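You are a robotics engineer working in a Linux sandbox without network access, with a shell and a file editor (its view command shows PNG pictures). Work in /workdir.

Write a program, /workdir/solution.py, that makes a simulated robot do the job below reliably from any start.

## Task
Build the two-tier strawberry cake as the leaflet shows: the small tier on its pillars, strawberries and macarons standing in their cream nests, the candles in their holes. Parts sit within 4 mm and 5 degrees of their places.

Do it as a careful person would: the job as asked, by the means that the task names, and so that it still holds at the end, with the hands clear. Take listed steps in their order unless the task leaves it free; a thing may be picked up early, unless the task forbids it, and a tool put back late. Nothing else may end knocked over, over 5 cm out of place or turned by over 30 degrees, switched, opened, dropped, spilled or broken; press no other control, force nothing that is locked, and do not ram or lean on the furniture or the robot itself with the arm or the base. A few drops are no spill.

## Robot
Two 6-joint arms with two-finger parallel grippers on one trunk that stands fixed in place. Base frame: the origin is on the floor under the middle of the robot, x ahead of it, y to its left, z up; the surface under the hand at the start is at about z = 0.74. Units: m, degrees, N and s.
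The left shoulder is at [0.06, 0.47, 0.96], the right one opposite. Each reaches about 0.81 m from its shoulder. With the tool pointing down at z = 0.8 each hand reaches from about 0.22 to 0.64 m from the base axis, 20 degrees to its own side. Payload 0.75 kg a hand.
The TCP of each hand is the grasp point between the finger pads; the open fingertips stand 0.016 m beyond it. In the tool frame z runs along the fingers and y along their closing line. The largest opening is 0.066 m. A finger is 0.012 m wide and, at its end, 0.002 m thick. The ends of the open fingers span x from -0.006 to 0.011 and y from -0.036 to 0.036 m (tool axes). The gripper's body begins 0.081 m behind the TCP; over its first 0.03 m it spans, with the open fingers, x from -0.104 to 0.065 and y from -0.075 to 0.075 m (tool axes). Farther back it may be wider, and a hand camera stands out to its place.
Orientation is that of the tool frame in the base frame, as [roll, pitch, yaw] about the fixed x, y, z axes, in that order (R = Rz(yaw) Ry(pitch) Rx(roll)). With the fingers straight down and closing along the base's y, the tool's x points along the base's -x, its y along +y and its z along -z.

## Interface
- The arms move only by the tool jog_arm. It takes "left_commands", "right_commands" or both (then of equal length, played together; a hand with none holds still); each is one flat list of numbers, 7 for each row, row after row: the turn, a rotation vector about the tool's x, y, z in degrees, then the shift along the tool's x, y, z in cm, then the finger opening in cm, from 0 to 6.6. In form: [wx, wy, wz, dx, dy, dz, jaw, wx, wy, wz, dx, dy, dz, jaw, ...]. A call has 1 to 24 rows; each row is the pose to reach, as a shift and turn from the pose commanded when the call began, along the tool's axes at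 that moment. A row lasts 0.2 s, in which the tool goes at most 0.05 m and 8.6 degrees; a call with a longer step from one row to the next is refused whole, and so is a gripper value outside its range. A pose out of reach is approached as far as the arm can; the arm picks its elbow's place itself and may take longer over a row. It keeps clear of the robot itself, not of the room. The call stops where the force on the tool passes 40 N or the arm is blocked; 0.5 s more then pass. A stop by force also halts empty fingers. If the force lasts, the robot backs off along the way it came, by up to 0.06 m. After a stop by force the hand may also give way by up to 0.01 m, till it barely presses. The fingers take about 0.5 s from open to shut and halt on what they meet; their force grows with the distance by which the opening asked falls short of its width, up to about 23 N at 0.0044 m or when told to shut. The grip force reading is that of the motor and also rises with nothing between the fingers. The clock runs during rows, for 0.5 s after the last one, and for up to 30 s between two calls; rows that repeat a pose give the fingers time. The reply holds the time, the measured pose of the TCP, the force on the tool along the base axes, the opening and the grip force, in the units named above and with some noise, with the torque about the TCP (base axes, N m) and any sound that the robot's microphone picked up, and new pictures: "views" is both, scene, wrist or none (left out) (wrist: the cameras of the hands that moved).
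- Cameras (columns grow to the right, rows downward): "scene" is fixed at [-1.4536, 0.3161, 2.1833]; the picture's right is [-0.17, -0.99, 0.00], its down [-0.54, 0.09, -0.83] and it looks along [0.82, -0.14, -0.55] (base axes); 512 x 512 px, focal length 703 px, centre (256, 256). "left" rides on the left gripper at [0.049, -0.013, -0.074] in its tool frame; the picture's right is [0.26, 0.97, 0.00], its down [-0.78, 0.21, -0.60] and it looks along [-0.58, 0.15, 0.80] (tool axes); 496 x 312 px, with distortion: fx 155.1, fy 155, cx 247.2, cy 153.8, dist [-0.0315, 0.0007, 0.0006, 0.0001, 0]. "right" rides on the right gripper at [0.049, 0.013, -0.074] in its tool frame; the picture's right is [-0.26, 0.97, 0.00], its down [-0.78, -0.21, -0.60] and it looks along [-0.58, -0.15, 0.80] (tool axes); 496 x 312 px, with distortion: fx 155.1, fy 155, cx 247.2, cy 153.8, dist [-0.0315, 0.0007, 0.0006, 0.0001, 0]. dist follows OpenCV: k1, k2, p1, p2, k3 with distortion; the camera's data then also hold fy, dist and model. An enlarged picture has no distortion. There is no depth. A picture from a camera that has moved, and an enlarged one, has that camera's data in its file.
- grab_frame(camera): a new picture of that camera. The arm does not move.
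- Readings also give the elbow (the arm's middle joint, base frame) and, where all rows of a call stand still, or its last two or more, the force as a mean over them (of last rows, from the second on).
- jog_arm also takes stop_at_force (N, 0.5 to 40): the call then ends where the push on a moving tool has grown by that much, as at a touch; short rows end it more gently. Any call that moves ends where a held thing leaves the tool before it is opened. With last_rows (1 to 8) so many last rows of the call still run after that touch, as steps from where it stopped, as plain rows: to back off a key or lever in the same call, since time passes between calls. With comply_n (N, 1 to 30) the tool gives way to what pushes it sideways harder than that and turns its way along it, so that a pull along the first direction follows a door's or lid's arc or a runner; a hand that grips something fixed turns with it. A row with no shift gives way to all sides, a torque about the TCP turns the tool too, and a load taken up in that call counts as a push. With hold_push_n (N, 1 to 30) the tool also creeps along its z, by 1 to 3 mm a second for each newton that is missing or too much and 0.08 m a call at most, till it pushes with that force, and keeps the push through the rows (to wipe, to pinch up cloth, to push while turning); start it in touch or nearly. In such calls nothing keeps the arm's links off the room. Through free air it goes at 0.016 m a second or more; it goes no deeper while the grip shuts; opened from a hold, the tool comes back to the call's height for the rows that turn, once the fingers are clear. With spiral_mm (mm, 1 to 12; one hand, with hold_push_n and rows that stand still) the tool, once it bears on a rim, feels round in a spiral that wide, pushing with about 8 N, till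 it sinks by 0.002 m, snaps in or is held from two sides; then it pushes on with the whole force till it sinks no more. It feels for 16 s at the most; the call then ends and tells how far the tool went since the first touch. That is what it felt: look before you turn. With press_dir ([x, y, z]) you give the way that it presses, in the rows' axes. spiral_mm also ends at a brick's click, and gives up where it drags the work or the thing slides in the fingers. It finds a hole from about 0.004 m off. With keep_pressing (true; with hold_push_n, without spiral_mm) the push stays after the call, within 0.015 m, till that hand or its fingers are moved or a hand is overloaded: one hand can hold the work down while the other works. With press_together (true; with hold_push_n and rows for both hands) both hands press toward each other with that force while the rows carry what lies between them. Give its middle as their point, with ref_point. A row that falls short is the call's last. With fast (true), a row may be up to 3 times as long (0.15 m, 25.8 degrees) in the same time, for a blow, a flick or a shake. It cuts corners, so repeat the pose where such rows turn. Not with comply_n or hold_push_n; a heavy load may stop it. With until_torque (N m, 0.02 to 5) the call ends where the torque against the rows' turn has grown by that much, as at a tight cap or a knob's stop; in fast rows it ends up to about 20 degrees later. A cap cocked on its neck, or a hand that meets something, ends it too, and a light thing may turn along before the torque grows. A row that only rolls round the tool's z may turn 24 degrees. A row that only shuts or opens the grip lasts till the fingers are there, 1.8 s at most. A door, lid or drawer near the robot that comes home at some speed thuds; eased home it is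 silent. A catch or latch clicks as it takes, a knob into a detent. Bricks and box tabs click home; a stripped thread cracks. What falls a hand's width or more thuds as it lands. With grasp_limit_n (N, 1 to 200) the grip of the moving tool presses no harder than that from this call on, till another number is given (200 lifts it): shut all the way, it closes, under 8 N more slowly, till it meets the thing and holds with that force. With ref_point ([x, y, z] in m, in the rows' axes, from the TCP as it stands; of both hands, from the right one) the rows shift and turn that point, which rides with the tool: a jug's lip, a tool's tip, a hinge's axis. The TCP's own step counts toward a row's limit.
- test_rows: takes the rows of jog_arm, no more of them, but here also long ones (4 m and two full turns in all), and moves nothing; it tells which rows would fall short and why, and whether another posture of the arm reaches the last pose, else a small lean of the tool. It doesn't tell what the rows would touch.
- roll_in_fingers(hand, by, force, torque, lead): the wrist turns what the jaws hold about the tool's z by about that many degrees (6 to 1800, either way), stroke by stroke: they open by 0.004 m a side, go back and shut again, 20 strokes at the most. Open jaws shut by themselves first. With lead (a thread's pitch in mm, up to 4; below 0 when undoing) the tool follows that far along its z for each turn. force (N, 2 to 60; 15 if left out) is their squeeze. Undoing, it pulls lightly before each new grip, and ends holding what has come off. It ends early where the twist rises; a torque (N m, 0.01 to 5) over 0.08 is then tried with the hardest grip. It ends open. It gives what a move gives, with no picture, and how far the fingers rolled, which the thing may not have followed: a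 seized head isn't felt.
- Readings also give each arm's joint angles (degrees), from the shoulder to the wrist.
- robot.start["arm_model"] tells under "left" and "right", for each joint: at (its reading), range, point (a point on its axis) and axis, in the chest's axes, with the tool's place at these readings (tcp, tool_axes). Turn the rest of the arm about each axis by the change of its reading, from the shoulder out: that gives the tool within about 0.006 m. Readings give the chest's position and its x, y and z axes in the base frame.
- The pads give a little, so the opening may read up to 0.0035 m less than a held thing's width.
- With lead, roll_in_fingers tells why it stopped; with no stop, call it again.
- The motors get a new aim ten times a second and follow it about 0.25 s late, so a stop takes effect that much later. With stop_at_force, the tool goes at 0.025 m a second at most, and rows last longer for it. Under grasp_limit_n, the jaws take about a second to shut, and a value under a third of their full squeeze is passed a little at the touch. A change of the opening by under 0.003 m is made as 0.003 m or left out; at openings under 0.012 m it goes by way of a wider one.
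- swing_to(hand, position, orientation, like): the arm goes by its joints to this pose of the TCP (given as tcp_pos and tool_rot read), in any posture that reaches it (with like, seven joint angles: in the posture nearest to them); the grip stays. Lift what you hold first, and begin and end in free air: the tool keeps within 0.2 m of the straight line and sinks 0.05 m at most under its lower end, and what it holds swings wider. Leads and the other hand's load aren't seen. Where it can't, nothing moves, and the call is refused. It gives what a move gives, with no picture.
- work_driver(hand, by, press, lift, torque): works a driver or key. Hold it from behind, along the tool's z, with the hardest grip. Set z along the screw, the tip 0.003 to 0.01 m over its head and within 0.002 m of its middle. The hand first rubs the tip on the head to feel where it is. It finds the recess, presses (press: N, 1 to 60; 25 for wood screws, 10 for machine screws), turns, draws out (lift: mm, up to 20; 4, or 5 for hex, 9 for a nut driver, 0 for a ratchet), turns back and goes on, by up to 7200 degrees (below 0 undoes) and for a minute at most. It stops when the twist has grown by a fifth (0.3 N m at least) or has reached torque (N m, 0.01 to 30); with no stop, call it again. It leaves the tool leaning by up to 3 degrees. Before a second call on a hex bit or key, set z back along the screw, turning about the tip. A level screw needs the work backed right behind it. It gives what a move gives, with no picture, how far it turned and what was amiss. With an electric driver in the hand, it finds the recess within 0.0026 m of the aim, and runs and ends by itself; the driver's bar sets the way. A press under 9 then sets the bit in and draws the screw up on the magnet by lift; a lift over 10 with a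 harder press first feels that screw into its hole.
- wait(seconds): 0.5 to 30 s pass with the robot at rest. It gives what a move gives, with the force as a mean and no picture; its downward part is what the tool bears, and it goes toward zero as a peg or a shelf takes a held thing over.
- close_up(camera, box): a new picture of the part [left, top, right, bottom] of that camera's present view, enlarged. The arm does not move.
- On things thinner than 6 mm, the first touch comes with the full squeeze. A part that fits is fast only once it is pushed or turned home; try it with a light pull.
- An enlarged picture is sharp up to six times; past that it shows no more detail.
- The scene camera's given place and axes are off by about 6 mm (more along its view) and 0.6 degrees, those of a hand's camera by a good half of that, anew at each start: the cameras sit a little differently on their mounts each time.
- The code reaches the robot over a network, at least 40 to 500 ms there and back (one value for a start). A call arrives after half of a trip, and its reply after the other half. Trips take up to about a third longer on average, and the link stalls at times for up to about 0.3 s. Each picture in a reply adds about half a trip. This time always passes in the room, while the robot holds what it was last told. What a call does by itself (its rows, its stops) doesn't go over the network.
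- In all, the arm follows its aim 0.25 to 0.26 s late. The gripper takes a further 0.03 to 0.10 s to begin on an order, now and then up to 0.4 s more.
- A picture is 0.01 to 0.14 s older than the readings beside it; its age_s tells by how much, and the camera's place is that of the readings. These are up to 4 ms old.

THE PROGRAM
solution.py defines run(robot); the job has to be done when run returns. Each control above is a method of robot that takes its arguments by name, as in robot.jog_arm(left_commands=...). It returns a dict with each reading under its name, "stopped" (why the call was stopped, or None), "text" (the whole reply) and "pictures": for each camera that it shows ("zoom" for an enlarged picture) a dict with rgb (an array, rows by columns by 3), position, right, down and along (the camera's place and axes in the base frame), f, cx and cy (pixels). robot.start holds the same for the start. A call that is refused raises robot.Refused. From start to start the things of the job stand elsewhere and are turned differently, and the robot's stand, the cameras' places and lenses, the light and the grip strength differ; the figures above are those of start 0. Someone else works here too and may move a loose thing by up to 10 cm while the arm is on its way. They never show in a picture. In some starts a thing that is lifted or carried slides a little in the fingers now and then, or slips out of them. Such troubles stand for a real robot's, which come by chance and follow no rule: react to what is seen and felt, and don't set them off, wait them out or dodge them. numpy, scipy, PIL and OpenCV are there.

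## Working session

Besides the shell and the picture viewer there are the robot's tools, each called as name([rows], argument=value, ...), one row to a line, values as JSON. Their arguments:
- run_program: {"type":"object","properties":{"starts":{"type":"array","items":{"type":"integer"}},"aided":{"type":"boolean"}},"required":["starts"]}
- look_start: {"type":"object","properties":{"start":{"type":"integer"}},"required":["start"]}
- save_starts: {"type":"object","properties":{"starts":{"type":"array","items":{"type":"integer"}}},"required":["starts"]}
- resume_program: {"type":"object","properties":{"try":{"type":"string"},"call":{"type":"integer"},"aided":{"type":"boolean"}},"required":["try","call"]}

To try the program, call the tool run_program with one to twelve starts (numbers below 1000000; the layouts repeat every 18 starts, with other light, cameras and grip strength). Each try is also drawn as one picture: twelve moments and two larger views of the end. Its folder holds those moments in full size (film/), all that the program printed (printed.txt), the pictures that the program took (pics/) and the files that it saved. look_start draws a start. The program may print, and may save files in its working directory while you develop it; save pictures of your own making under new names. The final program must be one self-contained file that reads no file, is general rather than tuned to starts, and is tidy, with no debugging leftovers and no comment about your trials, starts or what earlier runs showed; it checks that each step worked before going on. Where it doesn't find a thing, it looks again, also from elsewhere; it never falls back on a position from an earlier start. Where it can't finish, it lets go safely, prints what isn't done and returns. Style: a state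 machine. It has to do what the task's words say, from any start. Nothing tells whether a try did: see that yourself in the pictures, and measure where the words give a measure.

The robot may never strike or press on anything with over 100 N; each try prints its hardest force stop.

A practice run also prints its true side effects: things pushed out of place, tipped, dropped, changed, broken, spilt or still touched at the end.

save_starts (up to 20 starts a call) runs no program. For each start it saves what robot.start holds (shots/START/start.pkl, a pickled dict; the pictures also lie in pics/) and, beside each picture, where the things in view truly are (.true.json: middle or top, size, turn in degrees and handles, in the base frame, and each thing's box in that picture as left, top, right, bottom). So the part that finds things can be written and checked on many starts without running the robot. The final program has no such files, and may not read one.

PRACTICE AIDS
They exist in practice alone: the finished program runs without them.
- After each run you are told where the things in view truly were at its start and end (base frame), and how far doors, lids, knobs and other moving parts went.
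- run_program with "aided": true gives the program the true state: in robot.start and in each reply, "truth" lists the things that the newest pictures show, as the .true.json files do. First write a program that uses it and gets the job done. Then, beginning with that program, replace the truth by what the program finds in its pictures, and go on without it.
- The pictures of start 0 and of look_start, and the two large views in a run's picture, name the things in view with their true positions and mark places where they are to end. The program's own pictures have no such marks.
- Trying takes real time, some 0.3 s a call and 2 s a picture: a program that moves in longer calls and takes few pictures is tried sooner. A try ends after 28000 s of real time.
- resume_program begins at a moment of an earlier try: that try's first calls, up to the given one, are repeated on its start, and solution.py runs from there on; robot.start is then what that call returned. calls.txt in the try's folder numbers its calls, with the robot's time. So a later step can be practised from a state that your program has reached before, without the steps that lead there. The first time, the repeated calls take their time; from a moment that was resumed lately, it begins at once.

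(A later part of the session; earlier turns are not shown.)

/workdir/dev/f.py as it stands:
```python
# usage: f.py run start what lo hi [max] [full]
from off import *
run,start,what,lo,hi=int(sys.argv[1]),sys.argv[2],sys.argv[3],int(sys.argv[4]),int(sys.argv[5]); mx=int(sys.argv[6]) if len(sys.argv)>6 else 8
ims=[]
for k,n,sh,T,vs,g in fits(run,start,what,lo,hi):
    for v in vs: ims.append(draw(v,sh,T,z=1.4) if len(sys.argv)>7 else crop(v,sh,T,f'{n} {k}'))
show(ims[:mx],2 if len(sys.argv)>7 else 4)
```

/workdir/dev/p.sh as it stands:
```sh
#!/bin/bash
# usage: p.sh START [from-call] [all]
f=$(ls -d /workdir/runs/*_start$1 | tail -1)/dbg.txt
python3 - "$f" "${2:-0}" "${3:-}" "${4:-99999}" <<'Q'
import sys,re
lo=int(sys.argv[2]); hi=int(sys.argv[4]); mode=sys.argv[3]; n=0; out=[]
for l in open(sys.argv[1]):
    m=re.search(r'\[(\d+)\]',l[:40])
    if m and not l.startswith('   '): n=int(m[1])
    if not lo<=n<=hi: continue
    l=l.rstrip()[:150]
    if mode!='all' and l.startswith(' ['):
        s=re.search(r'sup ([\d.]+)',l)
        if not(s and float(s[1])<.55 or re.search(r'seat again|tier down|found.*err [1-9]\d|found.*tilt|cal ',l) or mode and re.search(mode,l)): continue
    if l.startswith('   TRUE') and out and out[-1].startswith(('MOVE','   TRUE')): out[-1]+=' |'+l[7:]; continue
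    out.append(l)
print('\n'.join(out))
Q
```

```bash
cd /workdir; cat dev/v.py; (cd dev; timeout 200 python3 v.py 55); for s in 25 30 37; do echo "== $s"; grep -n "TROUBLE\|seat again" runs/055_start$s/dbg.txt | cut -c1-140; done; grep -h hemmed runs/055*/dbg.txt
```

```text
# final check of a run from the truth in the logs: worst offsets per kind
from off import *
import re
run=int(sys.argv[1])
for d in sorted(glob.glob(f'/workdir/runs/{run:03d}_start*')):
    st=d.split('start')[1]; seen=[]
    f=open(d+'/log.pkl','rb')
    while True:
        try: e=pickle.load(f)
        except Exception: break
        if e[0]=='call' and e[4].get('truth'): seen.append(e[4]['truth'])
    cake=[t for T in seen for t in T if 'large' in t['name']][-1]; c=np.array(cake['centre']); last={}
    for T in seen[::-1]:
        k=[t for t in T if 'large' in t['name']]
        if k and norm(np.array(k[0]['centre'])-c)>.0015: break
        for t in T:
            p=np.array(t['centre'])-c
            if norm(p[:2])<.11 and 'large' not in t['name']: last.setdefault((t['name'],round(((heading(p)-cake['yaw'])%360)/ (45 if 'candle' not in t['name'] else 18))%(8 if 'candle' not in t['name'] else 20) if norm(p[:2])>.02 else -1),t)
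    out={}
    for (n,k),t in last.items(): out.setdefault(n.split()[-1],[]).append((t.get('tilt'),round((t['yaw']-cake['yaw']+45)%90-45) if 'maca' in n or 'tier' in n else ''))
    print(st,{n:' '.join(f'{a}/{b}' if b!='' else str(a) for a,b in v) for n,v in out.items()})
21 {'tier': '0/0 1/2', 'pillar': '0 0 0 0', 'candle': '0 0 0 0 0 1', 'strawberry': '0 0 0 0 0', 'macaron': '90/0 90/0 90/0'}
25 {'tier': '0/0 1/2', 'pillar': '0 0 0 0 0', 'candle': '0 0 0 0 0 0', 'strawberry': '0 0 0 0 0', 'macaron': '90/0'}
30 {'tier': '0/-1 1/0', 'pillar': '0 0 0 0', 'candle': '0 0 0 0 0 1 0', 'strawberry': '0 0 0 0 0', 'macaron': '90/0 90/0 90/0 90/0'}
31 {'tier': '0/0 1/-1', 'pillar': '0 0 0 0', 'candle': '0 0 0 0 0 2 1', 'strawberry': '0 0 0 0 0', 'macaron': '90/1 90/-2 90/-1'}
37 {'tier': '0/0 1/-1', 'pillar': '0 0 0 0', 'candle': '0 0 0 0 0 1 1', 'strawberry': '0 0 0 0 0'}
42 {'tier': '0/0 1/2', 'pillar': '0 0 0 0 1 1', 'candle': '0 0 0 0 0 1 1', 'strawberry': '0 0 0 0 0 4'}
46 {'tier': '0/0 1/0', 'pillar': '0 0 0 0', 'candle': '0 0 0 0 0 0 1', 'strawberry': '0 0 0 0 0'}
47 {'tier': '0/0 0/0', 'pillar': '0 0 0 0', 'candle': '0 0 0 0 0 0', 'strawberry': '0 0 0 0 0 8', 'macaron': '90/0 90/0 90/-38 90/-38 90/-43'}
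== 25
58:TROUBLE [190] insert the pillar could not be lined up with its seat ['insert', 'line_up']
128:TROUBLE [315] insert the pillar could not be lined up with its seat ['insert', 'line_up']
300: [637] seat again sup 0.90 [35 29 47] [32 28 40] [ 0.3  0.1  0.7 -1.7 -3.1  4.5]
471: [944] seat again sup 0.81 [124 166 163] [101 121 147] [-0.5  0.5  0.1  0.   0.1  0.1]
617: [1202] seat again sup 0.94 [50 52 68] [48 51 61] [ 1.3 -0.4  0.6 -1.8  0.3 -0. ]
625: [1213] seat again sup 0.93 [75 77 78] [73 73 69] [ 0.5 -0.1  0.1 -0.3 -0.  -1.4]
631: [1224] seat again sup 0.89 [30 30 30] [29 28 23] [-0.5 -0.4 -0.   1.  -2.4  1.2]
636: [1236] seat again sup 0.90 [42 15 48] [39  9 47] [ 0.3 -1.  -0.6  3.7 -1.8  0.4]
642: [1245] seat again sup 0.88 [48 48 48] [41 43 42] [ 0.4  0.3  0.4 -0.1 -0.7  0.2]
== 30
194:TROUBLE [422] reach the strawberry is not where it was ['reach', 'come_near']
242: [526] seat again sup 0.89 [48 48 48] [42 42 44] [-0.8  0.8  0.6  1.5 -0.4 -6.6]
414: [851] seat again sup 0.95 [51 51 53] [47 48 53] [-0.5 -0.2  0.6 -0.3 -3.6 -0.2]
453: [913] seat again sup 0.76 [161 166  55] [109 127  53] [ 0.5 -0.3  0.3 -0.1  0.8  0.3]
477: [967] seat again sup 0.90 [48 47 49] [40 45 44] [ 0.1 -0.7  0.1  1.1 -2.9  1.4]
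607: [1210] seat again sup 0.73 [44 51 24] [34 35 18] [ 0.2 -0.5 -0.1 -0.1  0.6 -3.8]
614: [1221] seat again sup 0.91 [49 57 50] [48 55 39] [ 1.2 -0.   0.7 -2.4 -0.2  0.6]
620: [1230] seat again sup 0.93 [75 75 61] [72 68 56] [ 1.9 -3.9 -0.7  0.1 -1.   0.2]
627: [1241] seat again sup 0.97 [55 59 76] [53 58 73] [-2.3 -3.6  0.2 -0.5 -0.6  0.2]
632: [1251] seat again sup 0.91 [59 78 71] [49 71 69] [ 3.2  1.  -0.5 -0.2 -0.6 -2.3]
717: [1393] seat again sup 0.91 [54 53 76] [42 50 74] [ 1.6 -3.  -0.2 -0.1 -0.2  1. ]
762: [1465] seat again sup 0.96 [59 76 30] [56 73 30] [-0.7 -0.3  0.4 -0.4 -0.1 -0.1]
769: [1476] seat again sup 0.89 [50 75 65] [44 66 60] [-0.5 -0.1  0.2 -0.1 -0.4  1.4]
774: [1486] seat again sup 0.91 [39 49 48] [35 43 46] [-0.5  0.2  0.5 -4.6 -0.3  7.1]
782: [1498] seat again sup 0.71 [37 47 30] [27 36 18] [ 1.2 -0.5 -0.8 -2.   5.1  2. ]
== 37
159: [361] seat again sup 0.91 [48 32 49] [42 29 47] [ 0.1  1.1  0.4 -0.1  1.3 -9.6]
289:TROUBLE [629] insert the macaron cannot be made out in the left hand ['insert', 'line_up', 'measure_grip']
406:TROUBLE [826] slide_tier a move ended early: stopped in row 18 (right hand): the held thing left the tool; the commanded pose is now the
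435: [901] seat again sup 0.77 [169 161 126] [126 124 100] [-0.6  0.4 -0.1 -0.  -0.   0. ]
459: [955] seat again sup 0.90 [48 47 47] [44 42 42] [-0.9  0.2 -0.1  0.4  0.6 -0.2]
602: [1213] seat again sup 0.97 [58 53 52] [57 49 52] [ 0.8 -0.5  0.6  0.3 -2.9 -0.1]
610: [1225] seat again sup 0.91 [58 31 75] [48 30 71] [-0.3 -0.6  0.  -0.2 -0.2 -2.2]
618: [1236] seat again sup 0.87 [74 76 75] [69 59 67] [-0.5 -0.1 -0.2 -0.  -0.4  0.9]
623: [1249] seat again sup 0.90 [38  0 48] [34  0 43] [-1.   0.7  0.5 -0.7 -1.1 -8.5]
629: [1259] seat again sup 0.88 [48 27 48] [42 22 44] [-0.2 -1.6 -0.5  4.7  3.6  4.3]
635: [1272] seat again sup 0.88 [40 49 32] [36 43 28] [-1.   0.3 -0.1  0.9  1.  -0. ]
 [126] hemmed [756.5 386.  758.7] 0.0433
 [119] hemmed [659.4 187.6 758.5] 0.0493
```

View /workdir/runs/055_start30/film.png

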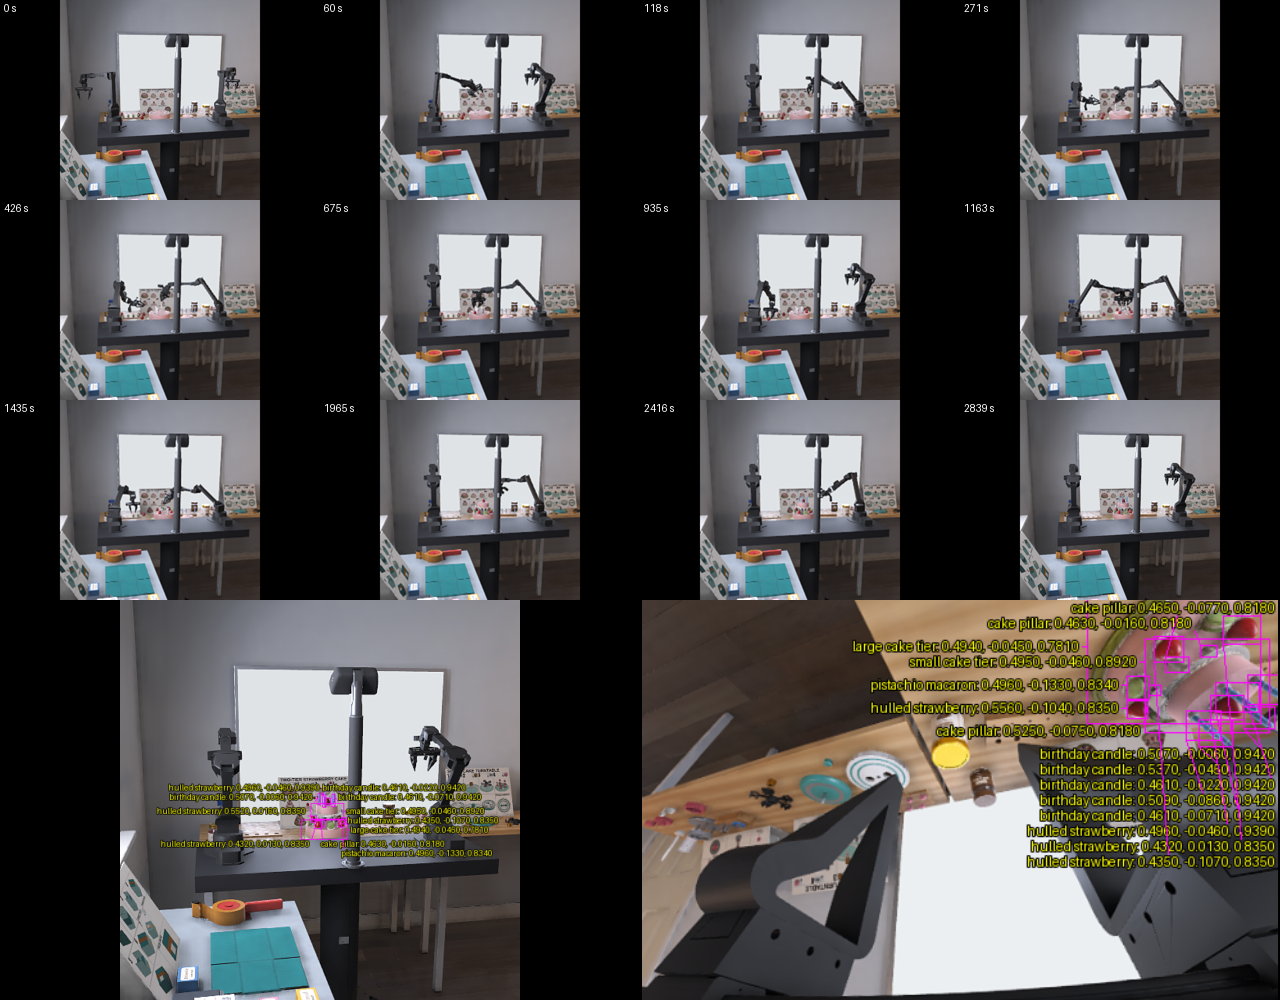

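```bash
cd /workdir; dev/p.sh 30 1185 all 1260 | cut -c1-130; echo; dev/p.sh 30 1380 all 1400 | cut -c1-130;  echo ==25; dev/p.sh 25 150 all 200 | grep -v anchor | cut -c1-130; echo ==37;  dev/p.sh 37 605 all 650 | cut -c1-130
```

```text
 [1185] anchor left sup 0.70 [109] [76] [ 0.5 -0.9 -0.7 -0.4  0.1 -0.1]
 [1187] anchor left sup 0.71 [28] [20] [-1.1  0.2  0.6 -0.1  0.5  0. ]
 [1193] anchor right sup 0.67 [69] [46] [ 0.4 -1.6  0.  -0.2  0.   0. ]
 [1195] anchor right sup 0.58 [24] [14] [-0.1  0.4 -0.4 -0.1 -0.   0. ]
 [1198] anchor right sup 0.79 [58] [46] [ 0.6 -0.1  0.7  0.2  0.2  0.4]
 [1200] anchor right sup 0.60 [72] [43] [ 1.7 -2.   2.1 -0.  -0.3  1.5]
 [1200] seat sup 0.64 [70 65 34 22] [44 37 28 14] [ 0.3 -0.2  0.6 -0.2 -0.1  0.9]
 [1203] anchor right sup 0.79 [61] [48] [ 1.1  0.2  1.1  0.5 -0.  -0. ]
 [1207] anchor right sup 0.85 [61] [52] [ 0.5  0.1 -0.5 -0.1 -0.3  0.3]
 [1210] anchor right sup 0.47 [19] [9] [-0.1 -0.1 -0.1 -0.  -0.   0.1]
 [1210] seat again sup 0.73 [44 51 24] [34 35 18] [ 0.2 -0.5 -0.1 -0.1  0.6 -3.8]
 [1210] seat sup 0.85 [56 44  0 19] [50 40  0 11] [-1.6 -1.1  0.3  1.7  1.7  5. ]
 [1210] seat sup 0.83 [54 53  0  0] [48 41  0  0] [ 0.2 -0.9  0.3  0.3  1.2  3.7]
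 [1210] seat sup 0.87 [57 41 25 33] [51 35 22 27] [ 2.7  0.3  0.2 -0.3  0.2 -6.2]
 [1213] anchor right sup 0.77 [87] [67] [-0.  -0.3 -0.2  0.1 -0.1  0.2]
 [1216] anchor right sup 0.75 [132] [99] [-0.3 -0.3 -0.2  0.  -0.4  0.3]
 [1221] anchor right sup 0.71 [80] [57] [ 0.7 -1.  -0.1 -0.  -0.1 -0. ]
 [1221] seat again sup 0.91 [49 57 50] [48 55 39] [ 1.2 -0.   0.7 -2.4 -0.2  0.6]
 [1221] seat sup 0.82 [59 50 29  0] [51 42 20  0] [-0.   0.1  1.8 -1.7  1.1  1.2]
 [1221] seat sup 0.93 [85 85] [78 80] [ 2.8 -3.8 -1.3 -0.8 -0.8 -0.2]
 [1224] anchor right sup 0.82 [45] [37] [ 0.5 -1.5  0.9 -0.4  0.2  0. ]
 [1227] anchor right sup 0.83 [35] [29] [-0.1  0.2 -0.5 -0.   0.6  0. ]
 [1230] anchor right sup 0.92 [49] [45] [-0.1  0.2 -1.4  0.2 -0.2  0.1]
 [1230] seat again sup 0.93 [75 75 61] [72 68 56] [ 1.9 -3.9 -0.7  0.1 -1.   0.2]
 [1230] seat sup 0.99 [84] [83] [ 0.3  1.2 -1.1  1.9 -0.  -0.2]
 [1230] seat sup 0.87 [84 40 74] [73 36 64] [-1.9  1.3 -1.6  0.6 -0.1  0.8]
 [1230] seat sup 0.87 [62 86 35] [44 86 30] [-1.  -3.1 -0.8 -0.3  0.2  0.8]
 [1233] anchor right sup 0.79 [48] [38] [-0.6  0.2 -0.8  0.3 -0.3 -0.1]
 [1237] anchor right sup 0.78 [40] [31] [-0.6  0.1  0.1  0.   0.1  0. ]
 [1241] anchor right sup 0.76 [37] [28] [ 0.9 -0.6  0.   0.1 -0.4 -0. ]
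 [1241] seat again sup 0.97 [55 59 76] [53 58 73] [-2.3 -3.6  0.2 -0.5 -0.6  0.2]
 [1241] seat sup 0.95 [84] [80] [ 2.8  0.8 -1.8  2.   0.4 -0.3]
 [1244] anchor right sup 0.79 [47] [37] [ 1.1 -1.3  1.  -0.5 -0.1  0.1]
 [1247] anchor right sup 0.81 [47] [38] [-0.3 -1.4  0.9 -0.2  0.6  0.1]
 [1251] anchor right sup 0.67 [36] [24] [-0.7  1.1 -0.4  0.3 -0.4 -0. ]
 [1251] seat again sup 0.91 [59 78 71] [49 71 69] [ 3.2  1.  -0.5 -0.2 -0.6 -2.3]
 [1251] seat sup 0.88 [47 25  0] [44 19  0] [-0.3  0.5  1.   2.5  2.1  0.2]
 [1251] seat sup 0.85 [48 46 46  0] [39 34 46  0] [-0.7  0.3  0.2  0.6 -4.5  2.8]
 [1251] seat sup 0.82 [47 32  0  0] [41 24  0  0] [-0.5 -0.6  0.2 -0.8  0.7 -2.9]
 [1251] seat sup 0.98 [47 48  0 25] [46 47  0 25] [-1.3 -0.6  1.1 -2.3  1.5 -1.1]
 [1251] seat sup 0.87 [33 33 16] [31 24 16] [ 0.8 -0.6 -0.4  4.6 -2.  -4.5]
MOVE [1251] t2425 candle left c0.0 (456,-24,943) -> (459,-20,921) tilt 37/37
 [1254] near sup 0.95 [58] [55] [ 0.6  0.7 -0.3 -0.4  0.1  0. ]
 [1256] take [-0.4  0.5  0.3]
 [1257] width 0.0065 0.0076

 [1380] anchor right sup 0.89 [44] [39] [-0.2 -0.5 -0.1 -0.1  0.1 -0.1]
 [1380] seat sup 0.92 [72 68] [68 61] [ 1.8 -2.8 -0.4 -0.2 -0.  -0.2]
 [1385] anchor right sup 0.93 [45] [42] [ 0.4 -0.7  0.1 -0.3  0.1  0. ]
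 [1389] anchor right sup 0.75 [53] [40] [ 0.6  0.3 -1.2 -0.  -0.1 -0.1]
 [1393] anchor right sup 0.84 [38] [32] [ 0.9 -0.2  0.   0.2 -0.2  0.1]
 [1393] seat again sup 0.91 [54 53 76] [42 50 74] [ 1.6 -3.  -0.2 -0.1 -0.2  1. ]
   TRUE [ 1.9 -3.1  0.1] 0
MOVE [1393] t2683 candle right c0.2 (458,-73,943) -> (456,-70,921) tilt 14/14
 [1396] near sup 0.98 [47] [46] [-0.2  0.2  0.1 -0.2 -0.2 -0. ]
 [1398] take [ 0.6 -0.5  1.3]
 [1399] width 0.0068 0.0076
==25
 [156] grip sup 0.91 [90 98] [83 89] [-1.  -0.8  1.   0.2  0.5 -0.1]
 [156] line [  2.6  -1.  -55.1] 0.8113
 [163] grip sup 0.84 [91 96] [76 82] [ 1.4  0.5 -0.3 -0.2 -0.7  0.1]
 [163] line [ -2.7   0.8 -55.7] 0.7619
 [172] grip sup 0.87 [90 98] [79 85] [-0.5 -0.1 -0.9  0.2 -0.1 -0.1]
 [172] line [  1.9   1.7 -53.7] 0.215
 [182] grip sup 0.93 [90 98] [88 87] [-0.3  0.2  0.2 -0.   0.6  0. ]
 [182] line [  0.6  -1.9 -58.9] 0.4944
 [187] grip sup 0.88 [ 90 100] [79 89] [ 0.8 -0.4  1.6  0.1 -0.6 -0.1]
 [187] line [  0.6   2.9 -53.8] 0.2097
TROUBLE [190] insert the pillar could not be lined up with its seat ['insert', 'line_up']
>recover [190] t422
>recover_held [190] t422
 [197] grip sup 0.77 [ 90 110] [87 67] [ 0.8  0.1  0.8  0.  -0.4 -0.1]
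 [197] line [  1.1  -1.9 -80.6] 0.6085
==37
 [605] lower 5.0 0.4805 [-0.7 -0.3 -2.4]
 [606] lower 3.1297 2.2136 [-0.6 -0.1 -1. ]
 [610] anchor left sup 0.90 [133] [120] [ 0.2  0.3  0.3 -0.4 -0.1 -0.1]
 [612] anchor right sup 0.84 [116] [97] [ 0.6  0.  -1.4  0.1 -0.5 -0.1]
 [612] seat sup 0.93 [39 68] [39 60] [0.8 0.  0.5 3.6 6.2 1.7]
MOVE [612] t1316 macaron left c5.9 (608,235,764) -> (400,-79,822) tilt 7/22
 [615] near sup 0.82 [68] [56] [ 0.   0.1 -0.4 -1.   0.1  0.4]
 [617] take [-0.6 -0.8 -1.3]
 [618] width 0.0192 0.02
 [627] anchor left sup 0.89 [131] [116] [ 0.4  0.1 -0.8 -0.2 -0.1 -0.2]
 [629] anchor right sup 0.85 [118] [100] [-0.2 -1.3  0.5 -0.1 -0.1 -0.2]
 [629] grip sup 0.69 [29  6] [22  2] [ 0.   0.2  0.3  2.5 -0.7 -0.2]
TROUBLE [629] insert the macaron cannot be made out in the left hand ['insert', 'line_up', 'measure_grip']
>recover [629] t1353
>recover_held [629] t1353
 [633] anchor left sup 0.89 [131] [116] [ 0.5  0.1 -0.7 -0.3 -0.2 -0.2]
 [635] anchor right sup 0.86 [132] [113] [-0.  -0.  -0.3  0.3 -0.  -0.1]
 [635] grip sup 0.73 [28 32] [22 22] [-0.2  0.7  0.3  3.1  1.5 -1.9]
 [635] line [ -1.1  -0.7 -38.8] 3.4289
 [640] anchor left sup 0.75 [104] [78] [ 0.4 -0.1 -0.6 -0.2 -0.1 -0.2]
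 [642] anchor right sup 0.79 [120] [95] [-0.2 -0.4 -0.5  0.3  0.  -0. ]
 [642] grip sup 0.76 [29 33] [22 25] [-0.  -0.2  0.1 -0.2 -0.2 -0.2]
 [642] line [ -0.6  -0.7 -12.3] 0.2996
 [643] rim 4.347 [ -0.5   0.4 -12.3]
 [644] lower 10.347 0.0017 [-1.2  0.2 -1.7]
 [645] lower 2.3547 0.0502 [-0.9 -0.3  0.7]
 [649] anchor left sup 0.83 [127] [105] [ 0.3  0.3 -0.6 -0.2 -0.2 -0.1]
```

```bash
cd /workdir; dev/p.sh 25 126 all 225 | cut -c1-110; cd dev; timeout 100 python3 f.py 55 25 anchor 152 172 4 full
```

```text
 [126] hemmed [756.5 386.  758.7] 0.0433
MOVE [126] t274 pillar right c0.4 (633,-186,797) -> (486,92,815) tilt 45/45
 [128] near sup 0.95 [96] [91] [ 0.3 -0.1  0.1 -0.2  0.1  0. ]
 [130] take [-0.1  0.1  0.6]
 [131] width 0.0133 0.014
 [139] anchor right sup 0.78 [131] [102] [-0.3  0.  -0.   0.  -0.   0.1]
 [141] anchor left sup 0.82 [429] [351] [ 0.4 -0.2  0.5 -0.2  0.1  0. ]
 [141] grip sup 0.93 [91 75] [85 69] [-1.8 -0.4 -2.8 -0.6 -1.3  0.2]
 [141] line [ -0.5  -4.1 -85.4] 1.7765
 [145] anchor right sup 0.74 [194] [144] [ 0.2 -0.  -0.1  0.1 -0.2  0.1]
 [147] anchor left sup 0.80 [424] [339] [ 0.1 -0.1  0.6 -0.2  0.1  0. ]
 [147] grip sup 0.87 [90 99] [84 81] [-0.1  0.2  0.6 -0.2  0.3  0.1]
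 [147] line [  0.4  -1.1 -59.2] 0.4813
 [154] anchor right sup 0.75 [204] [153] [ 0.8 -0.3 -0.1  0.1 -0.2  0.1]
 [156] anchor left sup 0.81 [422] [341] [ 0.1 -0.1  0.6 -0.2  0.1 -0. ]
 [156] grip sup 0.91 [90 98] [83 89] [-1.  -0.8  1.   0.2  0.5 -0.1]
 [156] line [  2.6  -1.  -55.1] 0.8113
 [161] anchor right sup 0.75 [209] [157] [-0.3 -0.5 -0.7  0.1 -0.2  0. ]
 [163] anchor left sup 0.80 [413] [332] [ 0.4 -0.2  0.6 -0.2  0.1 -0. ]
 [163] grip sup 0.84 [91 96] [76 82] [ 1.4  0.5 -0.3 -0.2 -0.7  0.1]
 [163] line [ -2.7   0.8 -55.7] 0.7619
 [170] anchor right sup 0.74 [206] [153] [-0.  -0.4 -0.2  0.  -0.1  0. ]
 [172] anchor left sup 0.81 [420] [339] [ 0.2 -0.   0.5 -0.1  0.1 -0.1]
 [172] grip sup 0.87 [90 98] [79 85] [-0.5 -0.1 -0.9  0.2 -0.1 -0.1]
 [172] line [  1.9   1.7 -53.7] 0.215
 [180] anchor right sup 0.73 [192] [141] [-0.2 -1.2 -0.6 -0.  -0.2  0. ]
 [182] anchor left sup 0.79 [419] [333] [ 0.1 -0.1  0.5 -0.1  0.1 -0. ]
 [182] grip sup 0.93 [90 98] [88 87] [-0.3  0.2  0.2 -0.   0.6  0. ]
 [182] line [  0.6  -1.9 -58.9] 0.4944
 [185] anchor right sup 0.73 [207] [152] [ 0.2  0.6 -0.2  0.2 -0.2  0.1]
 [187] anchor left sup 0.80 [422] [338] [ 0.2 -0.1  0.5 -0.1  0.1 -0. ]
 [187] grip sup 0.88 [ 90 100] [79 89] [ 0.8 -0.4  1.6  0.1 -0.6 -0.1]
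 [187] line [  0.6   2.9 -53.8] 0.2097
TROUBLE [190] insert the pillar could not be lined up with its seat ['insert', 'line_up']
>recover [190] t422
>recover_held [190] t422
 [195] anchor right sup 0.75 [151] [114] [ 0.3 -0.3  0.3 -0.   0.   0.1]
 [197] anchor left sup 0.80 [453] [363] [ 0.2 -1.1  0.5 -0.3  0.1  0.1]
 [197] grip sup 0.77 [ 90 110] [87 67] [ 0.8  0.1  0.8  0.  -0.4 -0.1]
 [197] line [  1.1  -1.9 -80.6] 0.6085
 [200] anchor right sup 0.75 [190] [143] [-0.3  0.5 -0.2  0.1 -0.1  0. ]
 [202] anchor left sup 0.78 [455] [356] [ 0.1 -1.   0.5 -0.3  0.   0.1]
 [202] grip sup 0.89 [ 90 102] [85 86] [-1.8  0.1 -2.1 -0.2  1.1  0. ]
 [202] line [ -1.3   1.2 -62.7] 0.8663
 [207] anchor right sup 0.72 [204] [147] [ 0.9 -0.4  0.   0.1 -0.2  0.1]
 [209] anchor left sup 0.78 [445] [349] [ 0.2 -0.8  0.5 -0.3  0.   0.1]
 [209] grip sup 0.93 [ 91 102] [89 90] [ 0.1 -0.3  1.5  0.1 -0.2 -0.1]
 [209] line [  1.5  -4.3 -57.7] 0.6144
 [218] anchor right sup 0.76 [196] [148] [-0.   0.3 -0.1  0.1 -0.1  0. ]
 [220] anchor left sup 0.78 [450] [351] [ 0.2 -0.8  0.5 -0.3  0.   0.1]
 [220] grip sup 0.88 [ 91 103] [88 82] [ 0.9  0.4 -0.4 -0.2 -0.  -0.1]
 [220] line [ -0.6   2.6 -58.9] 0.3544
 [224] anchor right sup 0.75 [211] [158] [-0.2  0.  -0.   0.1 -0.1  0.1]
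```

View /workdir/dev/m.png

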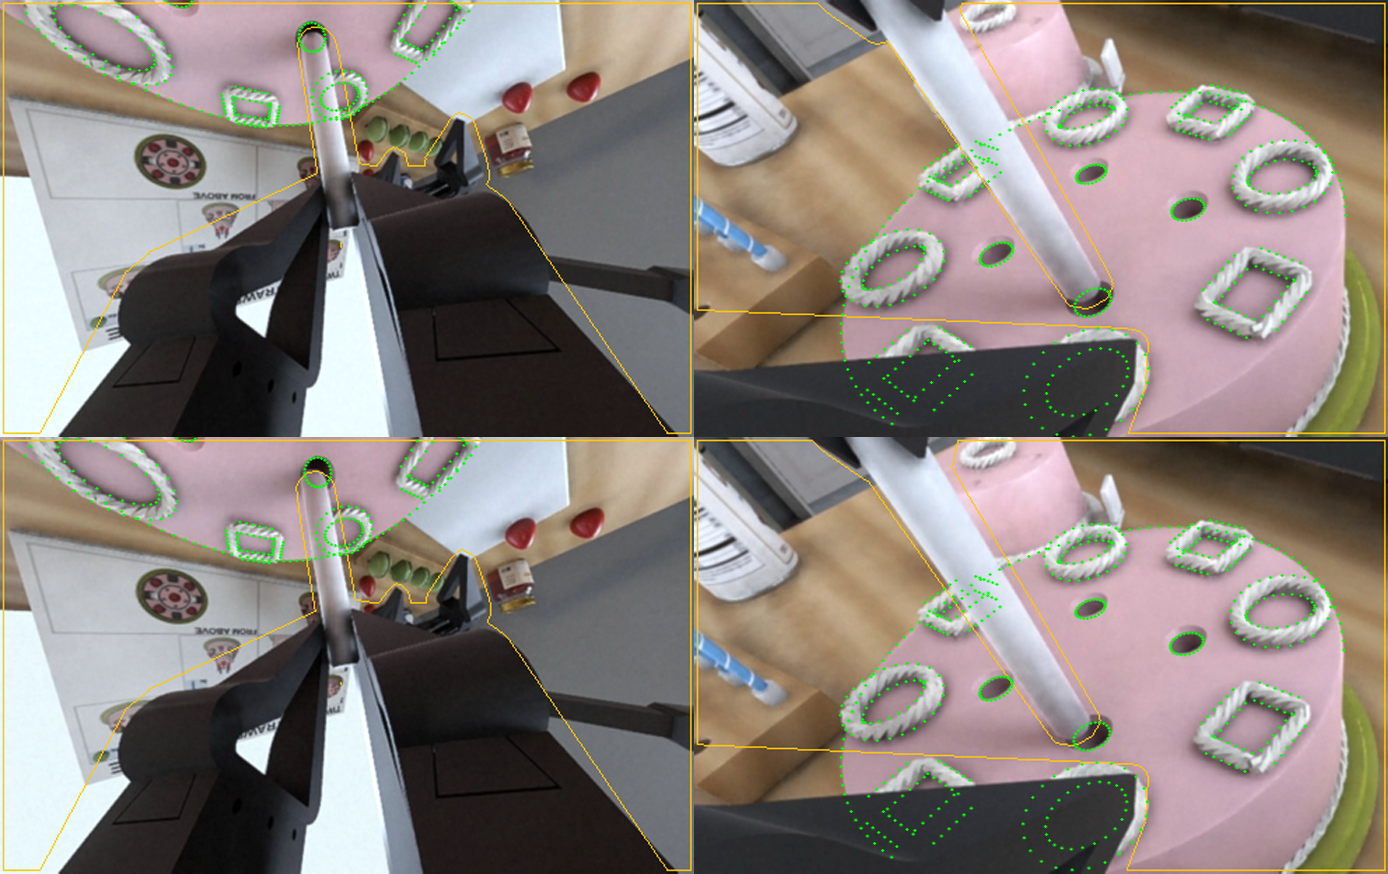

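```bash
cd /workdir; ls; wc -l src/*.py; cat dev/build.sh
```

```text
dev
pics
runs
shots
solution.py
src
start0
   128 src/10_geometry.py
   268 src/20_arm.py
   185 src/30_vision.py
   217 src/40_shapes.py
   130 src/50_calibration.py
   252 src/55_world.py
   155 src/60_search.py
   229 src/65_looking.py
   186 src/70_planning.py
   253 src/80_handling.py
   356 src/85_hauling.py
   349 src/90_builder.py
  2708 total
#!/bin/bash
# usage: dev/build.sh [experiment.py]  -> solution.py
cd /workdir; python3 - "$@" <<'P'
import glob,re,sys
parts=[open(f).read().strip('\n') for f in sorted(glob.glob('src/*.py'))]
lib='\n\n\n'.join(parts)+'\n'
open('dev/lib.py','w').write(lib)
if len(sys.argv)>1: lib+='\n\n'+open('dev/devtools.py').read()+'\n\n'+open(sys.argv[1]).read()
else: lib=re.sub(r'^ *note\(.*\n','',lib,flags=re.M)   # strip the logging
open('solution.py','w').write(lib); compile(lib,'solution.py','exec')
P
```

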